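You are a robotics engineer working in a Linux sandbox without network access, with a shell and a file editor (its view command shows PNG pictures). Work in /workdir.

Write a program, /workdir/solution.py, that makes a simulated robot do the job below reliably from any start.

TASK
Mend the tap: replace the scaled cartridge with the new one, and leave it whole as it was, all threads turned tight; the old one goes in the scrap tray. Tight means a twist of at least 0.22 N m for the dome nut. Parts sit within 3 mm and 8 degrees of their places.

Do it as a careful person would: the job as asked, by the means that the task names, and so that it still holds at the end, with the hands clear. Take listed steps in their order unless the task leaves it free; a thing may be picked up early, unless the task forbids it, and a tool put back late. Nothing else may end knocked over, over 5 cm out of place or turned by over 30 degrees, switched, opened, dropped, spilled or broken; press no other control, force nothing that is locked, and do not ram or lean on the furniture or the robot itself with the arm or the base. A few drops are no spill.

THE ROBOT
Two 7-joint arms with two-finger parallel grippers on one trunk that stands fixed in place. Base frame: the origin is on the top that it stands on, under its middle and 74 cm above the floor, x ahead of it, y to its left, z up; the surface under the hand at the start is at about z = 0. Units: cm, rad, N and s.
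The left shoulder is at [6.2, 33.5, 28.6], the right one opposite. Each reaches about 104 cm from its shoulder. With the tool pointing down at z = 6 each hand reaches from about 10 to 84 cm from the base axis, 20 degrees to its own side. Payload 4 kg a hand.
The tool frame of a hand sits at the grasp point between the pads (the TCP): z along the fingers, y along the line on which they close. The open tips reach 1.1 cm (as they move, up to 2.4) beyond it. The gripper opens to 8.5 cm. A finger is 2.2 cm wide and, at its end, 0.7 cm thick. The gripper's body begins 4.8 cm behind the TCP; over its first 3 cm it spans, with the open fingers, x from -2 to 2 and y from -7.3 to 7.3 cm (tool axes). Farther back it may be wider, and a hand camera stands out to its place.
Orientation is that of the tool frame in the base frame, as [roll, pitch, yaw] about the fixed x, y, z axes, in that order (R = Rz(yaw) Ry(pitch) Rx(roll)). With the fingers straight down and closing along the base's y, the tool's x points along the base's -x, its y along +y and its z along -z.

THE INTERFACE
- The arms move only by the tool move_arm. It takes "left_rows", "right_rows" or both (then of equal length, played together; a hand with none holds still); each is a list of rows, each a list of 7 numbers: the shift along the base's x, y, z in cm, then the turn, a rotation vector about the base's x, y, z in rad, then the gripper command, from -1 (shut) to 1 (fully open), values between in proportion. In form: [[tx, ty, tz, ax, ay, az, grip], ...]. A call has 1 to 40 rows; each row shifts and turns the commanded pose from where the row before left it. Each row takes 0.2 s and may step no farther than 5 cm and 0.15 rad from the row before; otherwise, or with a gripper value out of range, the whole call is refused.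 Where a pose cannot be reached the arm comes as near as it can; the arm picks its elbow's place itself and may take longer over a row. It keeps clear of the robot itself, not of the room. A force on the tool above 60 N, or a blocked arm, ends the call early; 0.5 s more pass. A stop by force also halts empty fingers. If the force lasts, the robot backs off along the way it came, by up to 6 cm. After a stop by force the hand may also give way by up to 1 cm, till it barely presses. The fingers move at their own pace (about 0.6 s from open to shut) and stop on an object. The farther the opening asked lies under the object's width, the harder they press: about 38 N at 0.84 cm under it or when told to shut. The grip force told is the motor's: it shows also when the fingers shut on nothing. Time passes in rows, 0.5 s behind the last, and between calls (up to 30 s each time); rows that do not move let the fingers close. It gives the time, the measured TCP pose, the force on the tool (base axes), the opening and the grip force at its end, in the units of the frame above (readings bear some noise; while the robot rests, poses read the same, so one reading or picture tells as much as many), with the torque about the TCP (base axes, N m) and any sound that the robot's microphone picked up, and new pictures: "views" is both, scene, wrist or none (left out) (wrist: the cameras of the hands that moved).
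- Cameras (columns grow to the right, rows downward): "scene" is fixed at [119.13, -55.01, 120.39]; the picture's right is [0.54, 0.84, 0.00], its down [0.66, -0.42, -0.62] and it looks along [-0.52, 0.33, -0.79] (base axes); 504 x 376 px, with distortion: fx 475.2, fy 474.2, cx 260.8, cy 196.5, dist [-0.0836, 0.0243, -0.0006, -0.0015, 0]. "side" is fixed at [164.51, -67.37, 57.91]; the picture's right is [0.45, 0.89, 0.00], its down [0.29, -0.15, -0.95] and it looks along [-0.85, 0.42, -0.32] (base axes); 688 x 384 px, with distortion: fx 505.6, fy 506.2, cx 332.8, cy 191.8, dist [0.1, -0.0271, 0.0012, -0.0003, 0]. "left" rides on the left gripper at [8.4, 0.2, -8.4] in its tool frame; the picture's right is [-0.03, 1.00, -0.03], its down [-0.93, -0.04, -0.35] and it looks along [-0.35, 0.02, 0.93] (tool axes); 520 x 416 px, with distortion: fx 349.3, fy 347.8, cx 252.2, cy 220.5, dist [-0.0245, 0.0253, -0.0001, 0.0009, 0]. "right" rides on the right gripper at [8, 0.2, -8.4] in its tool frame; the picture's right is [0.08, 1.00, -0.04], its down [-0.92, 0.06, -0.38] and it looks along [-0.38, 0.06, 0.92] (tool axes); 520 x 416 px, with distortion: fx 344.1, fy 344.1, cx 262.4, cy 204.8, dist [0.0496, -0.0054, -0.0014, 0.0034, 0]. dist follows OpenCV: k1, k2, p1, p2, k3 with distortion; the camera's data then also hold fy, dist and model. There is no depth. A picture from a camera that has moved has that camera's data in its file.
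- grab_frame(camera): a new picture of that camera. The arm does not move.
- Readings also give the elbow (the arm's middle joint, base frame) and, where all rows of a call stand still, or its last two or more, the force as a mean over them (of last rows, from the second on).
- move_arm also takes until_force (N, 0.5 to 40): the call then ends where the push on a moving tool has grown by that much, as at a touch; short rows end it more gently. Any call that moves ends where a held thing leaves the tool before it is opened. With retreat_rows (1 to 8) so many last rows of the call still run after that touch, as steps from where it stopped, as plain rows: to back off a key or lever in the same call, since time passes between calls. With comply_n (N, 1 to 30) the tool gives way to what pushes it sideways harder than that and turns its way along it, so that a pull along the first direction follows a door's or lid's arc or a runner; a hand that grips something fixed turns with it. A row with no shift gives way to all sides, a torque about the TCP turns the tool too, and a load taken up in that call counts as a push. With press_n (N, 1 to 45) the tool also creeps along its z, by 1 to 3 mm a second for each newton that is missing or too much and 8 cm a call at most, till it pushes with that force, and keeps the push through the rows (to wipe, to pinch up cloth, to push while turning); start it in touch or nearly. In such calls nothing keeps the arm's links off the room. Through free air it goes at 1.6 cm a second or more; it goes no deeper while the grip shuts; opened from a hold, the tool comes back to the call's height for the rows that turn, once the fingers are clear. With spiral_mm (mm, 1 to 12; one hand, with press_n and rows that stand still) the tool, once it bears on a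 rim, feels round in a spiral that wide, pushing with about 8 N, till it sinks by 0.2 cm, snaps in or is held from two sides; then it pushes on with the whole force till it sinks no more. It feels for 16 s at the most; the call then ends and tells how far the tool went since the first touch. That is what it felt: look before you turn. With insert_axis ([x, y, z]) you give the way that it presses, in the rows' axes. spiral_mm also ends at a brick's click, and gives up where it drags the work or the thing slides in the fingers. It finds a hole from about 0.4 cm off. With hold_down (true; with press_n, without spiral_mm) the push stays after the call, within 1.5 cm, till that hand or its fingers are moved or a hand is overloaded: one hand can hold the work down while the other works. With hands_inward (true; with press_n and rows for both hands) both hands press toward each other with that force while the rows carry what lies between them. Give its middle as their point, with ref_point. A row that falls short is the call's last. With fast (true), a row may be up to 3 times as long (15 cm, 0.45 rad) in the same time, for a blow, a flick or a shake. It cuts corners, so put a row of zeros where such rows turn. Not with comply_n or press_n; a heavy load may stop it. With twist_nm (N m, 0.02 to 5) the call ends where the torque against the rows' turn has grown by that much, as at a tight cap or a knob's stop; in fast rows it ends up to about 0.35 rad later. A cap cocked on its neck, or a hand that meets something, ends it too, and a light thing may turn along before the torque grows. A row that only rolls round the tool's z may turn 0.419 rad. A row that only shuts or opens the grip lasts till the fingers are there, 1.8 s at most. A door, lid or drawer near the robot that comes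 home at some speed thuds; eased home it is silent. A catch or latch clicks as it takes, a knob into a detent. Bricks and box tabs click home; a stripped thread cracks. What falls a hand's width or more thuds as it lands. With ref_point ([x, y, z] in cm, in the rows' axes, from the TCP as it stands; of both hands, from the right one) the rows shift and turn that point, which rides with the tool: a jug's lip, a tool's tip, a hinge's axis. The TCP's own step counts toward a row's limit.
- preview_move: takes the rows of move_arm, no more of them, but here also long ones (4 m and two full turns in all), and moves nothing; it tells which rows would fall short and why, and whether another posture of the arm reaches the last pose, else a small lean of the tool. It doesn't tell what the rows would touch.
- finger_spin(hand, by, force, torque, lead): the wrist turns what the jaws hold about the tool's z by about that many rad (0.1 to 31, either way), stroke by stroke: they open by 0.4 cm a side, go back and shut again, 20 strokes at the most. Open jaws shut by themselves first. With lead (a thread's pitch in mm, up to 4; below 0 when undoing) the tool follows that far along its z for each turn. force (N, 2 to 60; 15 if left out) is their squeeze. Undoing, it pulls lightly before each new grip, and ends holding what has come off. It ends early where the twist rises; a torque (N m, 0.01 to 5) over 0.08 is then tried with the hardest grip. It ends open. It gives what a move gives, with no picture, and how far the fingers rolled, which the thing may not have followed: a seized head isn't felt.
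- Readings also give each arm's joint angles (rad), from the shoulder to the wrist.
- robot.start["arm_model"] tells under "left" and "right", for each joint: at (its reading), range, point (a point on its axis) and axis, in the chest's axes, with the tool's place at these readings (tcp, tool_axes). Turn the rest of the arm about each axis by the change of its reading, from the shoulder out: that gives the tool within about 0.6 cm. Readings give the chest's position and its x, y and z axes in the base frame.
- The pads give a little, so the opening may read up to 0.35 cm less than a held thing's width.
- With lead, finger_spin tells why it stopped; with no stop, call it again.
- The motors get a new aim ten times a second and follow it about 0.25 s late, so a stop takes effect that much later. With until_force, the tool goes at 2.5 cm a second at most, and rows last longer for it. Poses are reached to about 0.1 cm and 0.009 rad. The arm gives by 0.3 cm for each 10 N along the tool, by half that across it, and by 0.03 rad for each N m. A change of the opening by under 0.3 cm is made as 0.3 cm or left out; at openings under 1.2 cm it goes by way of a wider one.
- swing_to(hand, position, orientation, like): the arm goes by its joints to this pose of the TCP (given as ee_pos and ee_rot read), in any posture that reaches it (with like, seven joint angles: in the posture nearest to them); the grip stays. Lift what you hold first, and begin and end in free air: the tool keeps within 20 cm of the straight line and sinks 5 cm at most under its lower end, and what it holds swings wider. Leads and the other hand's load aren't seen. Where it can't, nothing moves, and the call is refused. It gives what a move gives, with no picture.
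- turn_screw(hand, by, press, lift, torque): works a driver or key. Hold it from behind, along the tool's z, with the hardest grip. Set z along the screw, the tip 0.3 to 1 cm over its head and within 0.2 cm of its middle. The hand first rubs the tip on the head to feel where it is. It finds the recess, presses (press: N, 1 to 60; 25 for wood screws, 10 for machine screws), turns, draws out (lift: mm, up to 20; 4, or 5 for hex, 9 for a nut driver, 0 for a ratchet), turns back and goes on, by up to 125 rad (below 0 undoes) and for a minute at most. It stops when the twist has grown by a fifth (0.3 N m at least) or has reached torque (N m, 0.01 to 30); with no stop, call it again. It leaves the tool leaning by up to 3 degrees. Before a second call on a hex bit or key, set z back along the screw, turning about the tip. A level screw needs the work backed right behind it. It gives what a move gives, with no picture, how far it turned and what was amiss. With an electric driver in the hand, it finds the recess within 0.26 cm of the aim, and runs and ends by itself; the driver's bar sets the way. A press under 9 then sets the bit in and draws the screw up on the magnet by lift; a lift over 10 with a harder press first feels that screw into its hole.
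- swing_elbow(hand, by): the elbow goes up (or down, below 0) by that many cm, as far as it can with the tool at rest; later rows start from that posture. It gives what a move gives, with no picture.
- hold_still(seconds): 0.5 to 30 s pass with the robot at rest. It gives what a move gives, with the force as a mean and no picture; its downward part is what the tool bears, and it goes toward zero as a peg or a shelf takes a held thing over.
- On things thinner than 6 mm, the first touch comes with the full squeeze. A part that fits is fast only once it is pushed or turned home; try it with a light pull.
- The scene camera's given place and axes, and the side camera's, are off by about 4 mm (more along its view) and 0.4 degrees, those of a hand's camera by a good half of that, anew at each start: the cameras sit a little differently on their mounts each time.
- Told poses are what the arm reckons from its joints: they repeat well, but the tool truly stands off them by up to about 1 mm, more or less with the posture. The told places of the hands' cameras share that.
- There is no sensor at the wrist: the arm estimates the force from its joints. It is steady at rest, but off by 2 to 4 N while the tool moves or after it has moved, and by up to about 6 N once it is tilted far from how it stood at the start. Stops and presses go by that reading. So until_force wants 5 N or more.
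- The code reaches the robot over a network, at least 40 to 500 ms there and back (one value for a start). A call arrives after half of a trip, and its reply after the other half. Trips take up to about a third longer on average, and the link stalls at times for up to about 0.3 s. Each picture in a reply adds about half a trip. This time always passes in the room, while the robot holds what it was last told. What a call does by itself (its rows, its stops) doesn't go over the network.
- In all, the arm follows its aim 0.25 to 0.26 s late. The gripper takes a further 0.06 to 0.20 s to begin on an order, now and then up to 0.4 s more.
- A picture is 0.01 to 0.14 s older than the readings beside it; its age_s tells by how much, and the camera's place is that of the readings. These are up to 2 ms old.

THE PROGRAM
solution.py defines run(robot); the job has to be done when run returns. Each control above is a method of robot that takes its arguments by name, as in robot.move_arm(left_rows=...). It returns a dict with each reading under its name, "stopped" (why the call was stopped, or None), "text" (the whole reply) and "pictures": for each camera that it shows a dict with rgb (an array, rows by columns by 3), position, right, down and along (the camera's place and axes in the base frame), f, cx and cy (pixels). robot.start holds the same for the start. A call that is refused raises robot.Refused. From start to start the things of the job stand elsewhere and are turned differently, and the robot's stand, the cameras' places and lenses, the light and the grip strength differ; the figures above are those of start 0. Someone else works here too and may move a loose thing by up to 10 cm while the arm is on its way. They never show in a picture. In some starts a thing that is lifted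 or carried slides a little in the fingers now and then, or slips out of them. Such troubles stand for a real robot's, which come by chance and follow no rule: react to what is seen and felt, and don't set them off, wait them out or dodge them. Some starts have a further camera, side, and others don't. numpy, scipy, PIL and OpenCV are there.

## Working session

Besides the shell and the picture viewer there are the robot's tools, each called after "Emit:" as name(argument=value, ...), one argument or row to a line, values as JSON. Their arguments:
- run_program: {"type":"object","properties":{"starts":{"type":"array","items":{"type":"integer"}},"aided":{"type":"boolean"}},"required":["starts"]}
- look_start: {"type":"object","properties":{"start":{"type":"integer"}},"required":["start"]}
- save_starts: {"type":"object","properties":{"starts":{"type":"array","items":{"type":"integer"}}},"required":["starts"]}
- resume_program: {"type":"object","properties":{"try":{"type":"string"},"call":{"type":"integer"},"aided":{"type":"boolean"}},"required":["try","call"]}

Start 0 reads:
time_s: 0.0
left_ee_pos: [36.48, 9.27, 38.32]
left_ee_rot: [3.142, 0.0, -3.141]
left_force: [-0.1, 0.0, 0.0]
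left_wrist_torque: [0.01, -0.01, 0.0]
left_grip_width: 8.53
left_grasp_force: 0.0
left_joint angles: [0.403, 0.188, -0.319, 1.414, 0.059, 1.548, 2.423]
left_elbow: [13.3, 30.48, 69.99]
right_ee_pos: [38.3, -25.51, 38.03]
right_ee_rot: [-3.141, 0.001, 3.14]
right_force: [0.0, -0.1, -0.1]
right_wrist_torque: [0.01, 0.0, -0.02]
right_grip_width: 8.53
right_grasp_force: 0.1
right_joint angles: [2.187, -0.562, 1.257, 1.609, 0.538, 1.702, 2.238]
right_elbow: [19.39, -50.29, 64.51]
chest position: [-0.02, -0.01, 28.58]
chest axes: [[1.0, -0.0001, 0.0], [0.0001, 1.0, 0.0], [0.0, 0.0, 1.0]]
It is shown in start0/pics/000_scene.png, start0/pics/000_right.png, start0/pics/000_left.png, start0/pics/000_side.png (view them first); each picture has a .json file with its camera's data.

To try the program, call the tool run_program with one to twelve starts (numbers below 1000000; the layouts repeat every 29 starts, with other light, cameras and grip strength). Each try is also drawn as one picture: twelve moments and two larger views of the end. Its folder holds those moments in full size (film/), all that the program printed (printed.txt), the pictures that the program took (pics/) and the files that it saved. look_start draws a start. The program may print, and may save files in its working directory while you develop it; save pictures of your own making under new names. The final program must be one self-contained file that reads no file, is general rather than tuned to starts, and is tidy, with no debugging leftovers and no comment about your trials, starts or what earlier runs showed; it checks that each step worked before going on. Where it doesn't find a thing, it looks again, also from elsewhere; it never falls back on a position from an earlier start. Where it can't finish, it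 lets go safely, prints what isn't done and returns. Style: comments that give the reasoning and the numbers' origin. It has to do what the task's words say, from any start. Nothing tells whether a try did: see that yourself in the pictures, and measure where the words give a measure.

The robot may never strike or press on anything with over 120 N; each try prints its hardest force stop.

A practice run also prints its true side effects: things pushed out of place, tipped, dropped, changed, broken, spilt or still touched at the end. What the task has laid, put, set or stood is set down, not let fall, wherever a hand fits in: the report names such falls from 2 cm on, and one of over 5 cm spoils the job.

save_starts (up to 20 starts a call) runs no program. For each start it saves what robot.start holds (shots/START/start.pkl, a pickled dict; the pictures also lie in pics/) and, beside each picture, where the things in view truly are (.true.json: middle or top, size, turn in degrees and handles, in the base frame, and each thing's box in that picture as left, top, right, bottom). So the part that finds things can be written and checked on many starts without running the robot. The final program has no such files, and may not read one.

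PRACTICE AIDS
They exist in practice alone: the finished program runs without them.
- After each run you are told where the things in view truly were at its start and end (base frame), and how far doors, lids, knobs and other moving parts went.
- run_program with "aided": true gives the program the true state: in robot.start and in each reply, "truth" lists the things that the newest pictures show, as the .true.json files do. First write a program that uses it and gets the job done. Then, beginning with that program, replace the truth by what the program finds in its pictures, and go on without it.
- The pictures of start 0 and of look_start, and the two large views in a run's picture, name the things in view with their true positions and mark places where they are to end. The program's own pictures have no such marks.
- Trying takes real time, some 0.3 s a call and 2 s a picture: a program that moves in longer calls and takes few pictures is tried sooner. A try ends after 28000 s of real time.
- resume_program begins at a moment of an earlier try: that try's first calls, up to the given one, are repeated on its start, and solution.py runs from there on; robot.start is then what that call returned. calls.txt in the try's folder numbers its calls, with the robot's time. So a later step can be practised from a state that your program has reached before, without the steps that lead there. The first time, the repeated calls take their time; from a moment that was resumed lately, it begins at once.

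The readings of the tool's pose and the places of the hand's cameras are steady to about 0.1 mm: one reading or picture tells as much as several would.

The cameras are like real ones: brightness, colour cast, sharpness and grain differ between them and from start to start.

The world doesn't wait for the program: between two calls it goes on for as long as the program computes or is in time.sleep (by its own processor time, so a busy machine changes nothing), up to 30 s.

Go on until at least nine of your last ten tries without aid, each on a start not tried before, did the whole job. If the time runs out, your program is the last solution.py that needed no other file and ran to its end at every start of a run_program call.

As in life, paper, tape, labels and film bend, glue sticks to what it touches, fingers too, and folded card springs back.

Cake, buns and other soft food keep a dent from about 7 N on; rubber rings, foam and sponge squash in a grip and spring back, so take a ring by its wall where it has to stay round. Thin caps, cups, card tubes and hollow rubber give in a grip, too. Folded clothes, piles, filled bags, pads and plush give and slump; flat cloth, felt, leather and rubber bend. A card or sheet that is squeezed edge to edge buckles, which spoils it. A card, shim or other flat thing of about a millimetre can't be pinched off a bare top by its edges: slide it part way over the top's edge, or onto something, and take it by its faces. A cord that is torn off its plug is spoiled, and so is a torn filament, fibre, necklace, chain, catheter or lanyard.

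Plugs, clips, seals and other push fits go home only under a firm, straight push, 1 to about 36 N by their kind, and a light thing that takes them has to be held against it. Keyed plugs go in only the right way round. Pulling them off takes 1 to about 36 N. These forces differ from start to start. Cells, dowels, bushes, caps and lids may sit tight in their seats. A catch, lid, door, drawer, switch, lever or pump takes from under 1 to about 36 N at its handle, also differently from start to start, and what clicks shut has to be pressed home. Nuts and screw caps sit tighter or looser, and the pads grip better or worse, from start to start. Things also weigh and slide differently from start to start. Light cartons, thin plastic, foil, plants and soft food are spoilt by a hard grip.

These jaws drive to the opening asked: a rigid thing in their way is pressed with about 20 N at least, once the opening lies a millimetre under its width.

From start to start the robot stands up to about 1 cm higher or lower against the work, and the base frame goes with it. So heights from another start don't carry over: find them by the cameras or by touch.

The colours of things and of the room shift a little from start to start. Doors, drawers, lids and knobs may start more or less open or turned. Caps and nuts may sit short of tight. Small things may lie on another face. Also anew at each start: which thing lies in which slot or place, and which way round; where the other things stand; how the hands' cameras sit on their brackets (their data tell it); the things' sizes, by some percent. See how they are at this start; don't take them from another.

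```bash
cd /workdir; ls -laR . | head -50; cat start0/pics/*.json; nproc; python3 -c "import cv2, scipy, numpy; print(cv2.__version__, scipy.__version__, numpy.__version__)"
```

```text
.:
total 16
drwxr-xr-x  4 agent agent 4096 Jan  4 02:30 .
drwxr-xr-x 22 root  root  4096 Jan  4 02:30 ..
drwxr-xr-x  2 agent agent 4096 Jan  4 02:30 pics
drwxr-xr-x  3 agent agent 4096 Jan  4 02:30 start0

./pics:
total 8
drwxr-xr-x 2 agent agent 4096 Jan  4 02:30 .
drwxr-xr-x 4 agent agent 4096 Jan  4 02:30 ..

./start0:
total 12
drwxr-xr-x 3 agent agent 4096 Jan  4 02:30 .
drwxr-xr-x 4 agent agent 4096 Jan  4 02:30 ..
drwxr-xr-x 2 agent agent 4096 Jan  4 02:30 pics

./start0/pics:
total 1228
drwxr-xr-x 2 agent agent   4096 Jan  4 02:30 .
drwxr-xr-x 3 agent agent   4096 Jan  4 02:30 ..
-rw-r--r-- 1 agent agent    271 Jan  1  1970 000_left.json
-rw-r--r-- 1 agent agent 270754 Jan  1  1970 000_left.png
-rw-r--r-- 1 agent agent    274 Jan  1  1970 000_right.json
-rw-r--r-- 1 agent agent 271696 Jan  1  1970 000_right.png
-rw-r--r-- 1 agent agent    276 Jan  1  1970 000_scene.json
-rw-r--r-- 1 agent agent 292499 Jan  1  1970 000_scene.png
-rw-r--r-- 1 agent agent    271 Jan  1  1970 000_side.json
-rw-r--r-- 1 agent agent 386560 Jan  1  1970 000_side.png
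{"position": [28.0, 9.5, 46.73], "right": [0.0261, 0.9991, 0.0354], "down": [0.9346, -0.0369, 0.3537], "along": [0.3547, 0.0239, -0.9347], "f": 349.3, "cx": 252.2, "cy": 220.5, "fy": 347.8, "dist": [-0.0245, 0.0253, -0.0001, 0.0009, 0], "model": "radial", "age_s": 0.032}{"position": [30.33, -25.31, 46.43], "right": [-0.0732, 0.9966, 0.0359], "down": [0.922, 0.0539, 0.3833], "along": [0.3801, 0.0612, -0.9229], "f": 344.1, "cx": 262.4, "cy": 204.8, "fy": 344.1, "dist": [0.0496, -0.0054, -0.0014, 0.0034, 0], "model": "radial", "age_s": 0.026}{"position": [119.13, -55.01, 120.39], "right": [0.5351, 0.8448, 0.0], "down": [0.6647, -0.421, -0.6171], "along": [-0.5214, 0.3302, -0.7869], "f": 475.2, "cx": 260.8, "cy": 196.5, "fy": 474.2, "dist": [-0.0836, 0.0243, -0.0006, -0.0015, 0], "model": "radial", "age_s": 0.028}{"position": [164.51, -67.37, 57.91], "right": [0.4485, 0.8938, 0.0], "down": [0.2892, -0.1451, -0.9462], "along": [-0.8457, 0.4244, -0.3236], "f": 505.6, "cx": 332.8, "cy": 191.8, "fy": 506.2, "dist": [0.1, -0.0271, 0.0012, -0.0003, 0], "model": "radial", "age_s": 0.04}2
4.12.0 1.16.1 2.3.5
```

View /workdir/start0/pics/000_scene.png

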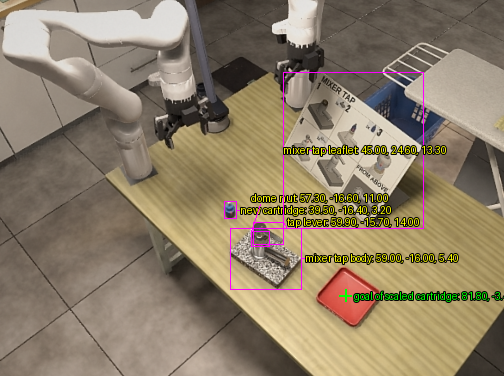

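View /workdir/start0/pics/000_right.png

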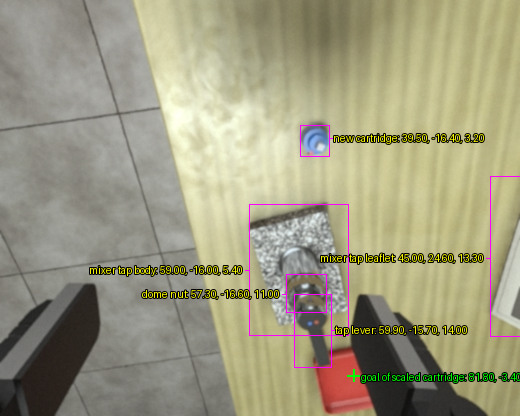

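View /workdir/start0/pics/000_left.png

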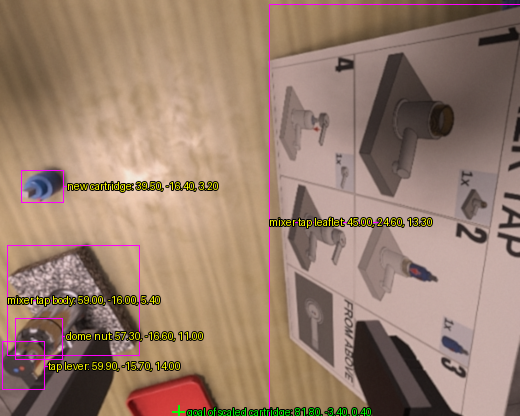

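View /workdir/start0/pics/000_side.png

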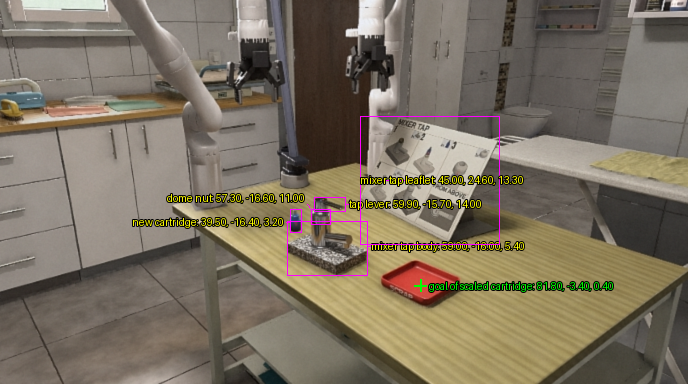

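Emit:
save_starts(
  starts=[0,1,2,3,4,5,6,7,8,9,10,11,12,13,14,15,16,17,18,19],
)

```text
shots/0: start.pkl, pics/000_scene.true.json, pics/000_right.true.json, pics/000_left.true.json, pics/000_side.true.json
shots/1: start.pkl, pics/000_scene.true.json, pics/000_right.true.json, pics/000_left.true.json, pics/000_side.true.json
shots/2: start.pkl, pics/000_scene.true.json, pics/000_right.true.json, pics/000_left.true.json, pics/000_side.true.json
shots/3: start.pkl, pics/000_scene.true.json, pics/000_right.true.json, pics/000_left.true.json, pics/000_side.true.json
shots/4: start.pkl, pics/000_scene.true.json, pics/000_right.true.json, pics/000_left.true.json, pics/000_side.true.json
shots/5: start.pkl, pics/000_scene.true.json, pics/000_right.true.json, pics/000_left.true.json, pics/000_side.true.json
shots/6: start.pkl, pics/000_scene.true.json, pics/000_right.true.json, pics/000_left.true.json, pics/000_side.true.json
shots/7: start.pkl, pics/000_scene.true.json, pics/000_right.true.json, pics/000_left.true.json, pics/000_side.true.json
shots/8: start.pkl, pics/000_scene.true.json, pics/000_right.true.json, pics/000_left.true.json, pics/000_side.true.json
shots/9: start.pkl, pics/000_scene.true.json, pics/000_right.true.json, pics/000_left.true.json, pics/000_side.true.json
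shots/10: start.pkl, pics/000_scene.true.json, pics/000_right.true.json, pics/000_left.true.json, pics/000_side.true.json
shots/11: start.pkl, pics/000_scene.true.json, pics/000_right.true.json, pics/000_left.true.json, pics/000_side.true.json
shots/12: start.pkl, pics/000_scene.true.json, pics/000_right.true.json, pics/000_left.true.json, pics/000_side.true.json
shots/13: start.pkl, pics/000_scene.true.json, pics/000_right.true.json, pics/000_left.true.json, pics/000_side.true.json
shots/14: start.pkl, pics/000_scene.true.json, pics/000_right.true.json, pics/000_left.true.json, pics/000_side.true.json
shots/15: start.pkl, pics/000_scene.true.json, pics/000_right.true.json, pics/000_left.true.json, pics/000_side.true.json
shots/16: start.pkl, pics/000_scene.true.json, pics/000_right.true.json, pics/000_left.true.json, pics/000_side.true.json
shots/17: start.pkl, pics/000_scene.true.json, pics/000_right.true.json, pics/000_left.true.json, pics/000_side.true.json
shots/18: start.pkl, pics/000_scene.true.json, pics/000_right.true.json, pics/000_left.true.json, pics/000_side.true.json
shots/19: start.pkl, pics/000_scene.true.json, pics/000_right.true.json, pics/000_left.true.json, pics/000_side.true.json
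```

```bash
cd /workdir; ls shots shots/0 shots/0/pics; for f in shots/0/pics/*true.json; do echo $f; cat $f; echo; done; python3 -c "
import pickle
d=pickle.load(open('shots/0/start.pkl','rb'))
for k,v in d.items():
    if k!='pictures': print(k, v)
"
```

```text
shots:
0
1
10
11
12
13
14
15
16
17
18
19
2
3
4
5
6
7
8
9

shots/0:
pics
start.pkl

shots/0/pics:
000_left.json
000_left.png
000_left.true.json
000_right.json
000_right.png
000_right.true.json
000_scene.json
000_scene.png
000_scene.true.json
000_side.json
000_side.png
000_side.true.json
shots/0/pics/000_left.true.json
{"time_s": 0.0, "things": [{"name": "mixer tap body", "centre": [59.0, -16.0, 5.4], "size": [17.7, 11.2, 10.7], "yaw": 19.0, "tilt": 0, "foot_top_z": [0.0, 10.7], "box": [7, 245, 139, 355]}, {"name": "new cartridge", "centre": [39.5, -16.4, 3.2], "size": [3.6, 3.3, 6.3], "yaw": -15.0, "tilt": 0, "foot_top_z": [0.0, 6.3], "box": [21, 170, 63, 202]}, {"name": "dome nut", "centre": [57.3, -16.6, 11.0], "size": [4.8, 4.8, 2.8], "yaw": -52.0, "tilt": 0, "foot_top_z": [9.6, 12.4], "box": [15, 318, 62, 359]}, {"name": "tap lever", "centre": [59.9, -15.7, 14.0], "size": [9.3, 3.6, 2.3], "yaw": 19.0, "tilt": 0, "foot_top_z": [12.8, 15.1], "box": [2, 341, 44, 389]}, {"name": "scrap tray", "top": [81.8, -3.4, 0.4], "size": [12.0, 12.0], "yaw": 16.0}, {"name": "mixer tap leaflet", "centre": [45.0, 24.6, 13.3], "size": [42.0, 19.3, 26.5], "yaw": 5.0, "tilt": 0, "foot_top_z": [0.0, 26.5], "box": [269, 4, 533, 438]}]}
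shots/0/pics/000_right.true.json
{"time_s": 0.0, "things": [{"name": "mixer tap body", "centre": [59.0, -16.0, 5.4], "size": [17.7, 11.2, 10.7], "yaw": 19.0, "tilt": 0, "foot_top_z": [0.0, 10.7], "box": [249, 204, 348, 335]}, {"name": "new cartridge", "centre": [39.5, -16.4, 3.2], "size": [3.6, 3.3, 6.3], "yaw": -15.0, "tilt": 0, "foot_top_z": [0.0, 6.3], "box": [300, 125, 329, 156]}, {"name": "dome nut", "centre": [57.3, -16.6, 11.0], "size": [4.8, 4.8, 2.8], "yaw": -52.0, "tilt": 0, "foot_top_z": [9.6, 12.4], "box": [286, 274, 326, 312]}, {"name": "tap lever", "centre": [59.9, -15.7, 14.0], "size": [9.3, 3.6, 2.3], "yaw": 19.0, "tilt": 0, "foot_top_z": [12.8, 15.1], "box": [294, 294, 331, 367]}, {"name": "scrap tray", "top": [81.8, -3.4, 0.4], "size": [12.0, 12.0], "yaw": 16.0}, {"name": "mixer tap leaflet", "centre": [45.0, 24.6, 13.3], "size": [42.0, 19.3, 26.5], "yaw": 5.0, "tilt": 0, "foot_top_z": [0.0, 26.5], "box": [490, 176, 533, 336]}]}
shots/0/pics/000_scene.true.json
{"time_s": 0.0, "things": [{"name": "mixer tap body", "centre": [59.0, -16.0, 5.4], "size": [17.7, 11.2, 10.7], "yaw": 19.0, "tilt": 0, "foot_top_z": [0.0, 10.7], "box": [230, 228, 301, 289]}, {"name": "new cartridge", "centre": [39.5, -16.4, 3.2], "size": [3.6, 3.3, 6.3], "yaw": -15.0, "tilt": 0, "foot_top_z": [0.0, 6.3], "box": [224, 201, 236, 218]}, {"name": "dome nut", "centre": [57.3, -16.6, 11.0], "size": [4.8, 4.8, 2.8], "yaw": -52.0, "tilt": 0, "foot_top_z": [9.6, 12.4], "box": [251, 231, 269, 246]}, {"name": "tap lever", "centre": [59.9, -15.7, 14.0], "size": [9.3, 3.6, 2.3], "yaw": 19.0, "tilt": 0, "foot_top_z": [12.8, 15.1], "box": [253, 222, 283, 244]}, {"name": "scrap tray", "top": [81.8, -3.4, 0.4], "size": [12.0, 12.0], "yaw": 16.0}, {"name": "mixer tap leaflet", "centre": [45.0, 24.6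, 13.3], "size": [42.0, 19.3, 26.5], "yaw": 5.0, "tilt": 0, "foot_top_z": [0.0, 26.5], "box": [283, 72, 423, 228]}]}
shots/0/pics/000_side.true.json
{"time_s": 0.0, "things": [{"name": "mixer tap body", "centre": [59.0, -16.0, 5.4], "size": [17.7, 11.2, 10.7], "yaw": 19.0, "tilt": 0, "foot_top_z": [0.0, 10.7], "box": [287, 221, 367, 275]}, {"name": "new cartridge", "centre": [39.5, -16.4, 3.2], "size": [3.6, 3.3, 6.3], "yaw": -15.0, "tilt": 0, "foot_top_z": [0.0, 6.3], "box": [290, 209, 301, 232]}, {"name": "dome nut", "centre": [57.3, -16.6, 11.0], "size": [4.8, 4.8, 2.8], "yaw": -52.0, "tilt": 0, "foot_top_z": [9.6, 12.4], "box": [311, 209, 330, 224]}, {"name": "tap lever", "centre": [59.9, -15.7, 14.0], "size": [9.3, 3.6, 2.3], "yaw": 19.0, "tilt": 0, "foot_top_z": [12.8, 15.1], "box": [314, 197, 345, 211]}, {"name": "scrap tray", "top": [81.8, -3.4, 0.4], "size": [12.0, 12.0], "yaw": 16.0}, {"name": "mixer tap leaflet", "centre": [45.0, 24.6, 13.3], "size": [42.0, 19.3, 26.5], "yaw": 5.0, "tilt": 0, "foot_top_z": [0.0, 26.5], "box": [360, 116, 499, 244]}]}
stopped None
text time_s: 0.0
left_ee_pos: [36.48, 9.27, 38.32]
left_ee_rot: [3.142, 0.0, -3.141]
left_force: [-0.1, 0.0, 0.0]
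left_wrist_torque: [0.01, -0.01, 0.0]
left_grip_width: 8.53
left_grasp_force: 0.0
left_joint angles: [0.403, 0.188, -0.319, 1.414, 0.059, 1.548, 2.423]
left_elbow: [13.3, 30.48, 69.99]
right_ee_pos: [38.3, -25.51, 38.03]
right_ee_rot: [-3.141, 0.001, 3.14]
right_force: [0.0, -0.1, -0.1]
right_wrist_torque: [0.01, 0.0, -0.02]
right_grip_width: 8.53
right_grasp_force: 0.1
right_joint angles: [2.187, -0.562, 1.257, 1.609, 0.538, 1.702, 2.238]
right_elbow: [19.39, -50.29, 64.51]
chest position: [-0.02, -0.01, 28.58]
chest axes: [[1.0, -0.0001, 0.0], [0.0001, 1.0, 0.0], [0.0, 0.0, 1.0]]
time_s 0.0
left_ee_pos [36.48, 9.27, 38.32]
left_ee_rot [3.142, 0.0, -3.141]
left_force [-0.1, 0.0, 0.0]
left_wrist_torque [0.01, -0.01, 0.0]
left_grip_width 8.53
left_grasp_force 0.0
left_joint angles [0.403, 0.188, -0.319, 1.414, 0.059, 1.548, 2.423]
left_elbow [13.3, 30.48, 69.99]
right_ee_pos [38.3, -25.51, 38.03]
right_ee_rot [-3.141, 0.001, 3.14]
right_force [0.0, -0.1, -0.1]
right_wrist_torque [0.01, 0.0, -0.02]
right_grip_width 8.53
right_grasp_force 0.1
right_joint angles [2.187, -0.562, 1.257, 1.609, 0.538, 1.702, 2.238]
right_elbow [19.39, -50.29, 64.51]
chest position [-0.02, -0.01, 28.58]
chest axes [[1.0, -0.0001, 0.0], [0.0001, 1.0, 0.0], [0.0, 0.0, 1.0]]
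arm_model {'left': {'at': [0.40404, 0.18832, -0.31974, 1.41441, 0.05899, 1.54828, 2.42164], 'range': [[-3.05433, 3.05433], [-2.19911, 2.19911], [-3.05433, 3.05433], [0.03491, 2.53073], [-3.05433, 3.05433], [-2.04204, 2.04204], [-3.05433, 3.05433]], 'point': [[6.0, 33.0, -12.83], [6.21, 33.49, 0.0], [10.08, 32.53, 20.67], [13.28, 30.51, 41.37], [28.53, 16.29, 40.94], [36.49, 9.3, 40.7], [36.48, 9.28, 23.96]], 'axis': [[0.0, 0.0, -1.0], [0.3931, 0.9195, 0.0], [0.1721, -0.0736, 0.9823], [0.6571, 0.7515, -0.0588], [0.7518, -0.6591, -0.0225], [0.6592, 0.752, 0.0001], [0.0001, 0.0001, -1.0]], 'slides': [False, False, False, False, False, False, False], 'tcp': [36.48, 9.29, 9.75], 'tool_axes': [[-1.0, -0.0001, -0.0001], [-0.0001, 1.0, 0.0001], [0.0001, 0.0001, -1.0]]}, 'right': {'at': [2.1862, -0.56217, 1.25716, 1.60954, 0.53721, 1.70135, 2.23734], 'range': [[-3.05433, 3.05433], [-2.19911, 2.19911], [-3.05433, 3.05433], [0.03491, 2.53073], [-3.05433, 3.05433], [-2.04204, 2.04204], [-3.05433, 3.05433]], 'point': [[6.0, -33.0, -12.83], [6.44, -32.69, 0.0], [13.43, -41.48, 17.8], [19.45, -50.33, 35.93], [31.78, -33.8, 38.99], [38.27, -25.54, 40.38], [38.27, -25.52, 23.64]], 'axis': [[0.0, 0.0, 1.0], [-0.8166, -0.5773, 0.0], [-0.3077, 0.4353, -0.8461], [-0.7165, 0.4791, 0.5071], [-0.6137, -0.7785, -0.1315], [-0.7853, 0.6191, -0.0003], [-0.001, -0.0008, 1.0]], 'slides': [False, False, False, False, False, False, False], 'tcp': [38.29, -25.5, 9.43], 'tool_axes': [[-1.0, 0.001, -0.001], [0.001, 1.0, 0.0008], [0.001, 0.0008, -1.0]]}}
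```

Emit:
save_starts(
  starts=[20,21,22,23,24,25,26,27,28],
)

```text
shots/20: start.pkl, pics/000_scene.true.json, pics/000_right.true.json, pics/000_left.true.json, pics/000_side.true.json
shots/21: start.pkl, pics/000_scene.true.json, pics/000_right.true.json, pics/000_left.true.json, pics/000_side.true.json
shots/22: start.pkl, pics/000_scene.true.json, pics/000_right.true.json, pics/000_left.true.json, pics/000_side.true.json
shots/23: start.pkl, pics/000_scene.true.json, pics/000_right.true.json, pics/000_left.true.json, pics/000_side.true.json
shots/24: start.pkl, pics/000_scene.true.json, pics/000_right.true.json, pics/000_left.true.json, pics/000_side.true.json
shots/25: start.pkl, pics/000_scene.true.json, pics/000_right.true.json, pics/000_left.true.json, pics/000_side.true.json
shots/26: start.pkl, pics/000_scene.true.json, pics/000_right.true.json, pics/000_left.true.json, pics/000_side.true.json
shots/27: start.pkl, pics/000_scene.true.json, pics/000_right.true.json, pics/000_left.true.json, pics/000_side.true.json
shots/28: start.pkl, pics/000_scene.true.json, pics/000_right.true.json, pics/000_left.true.json, pics/000_side.true.json
```

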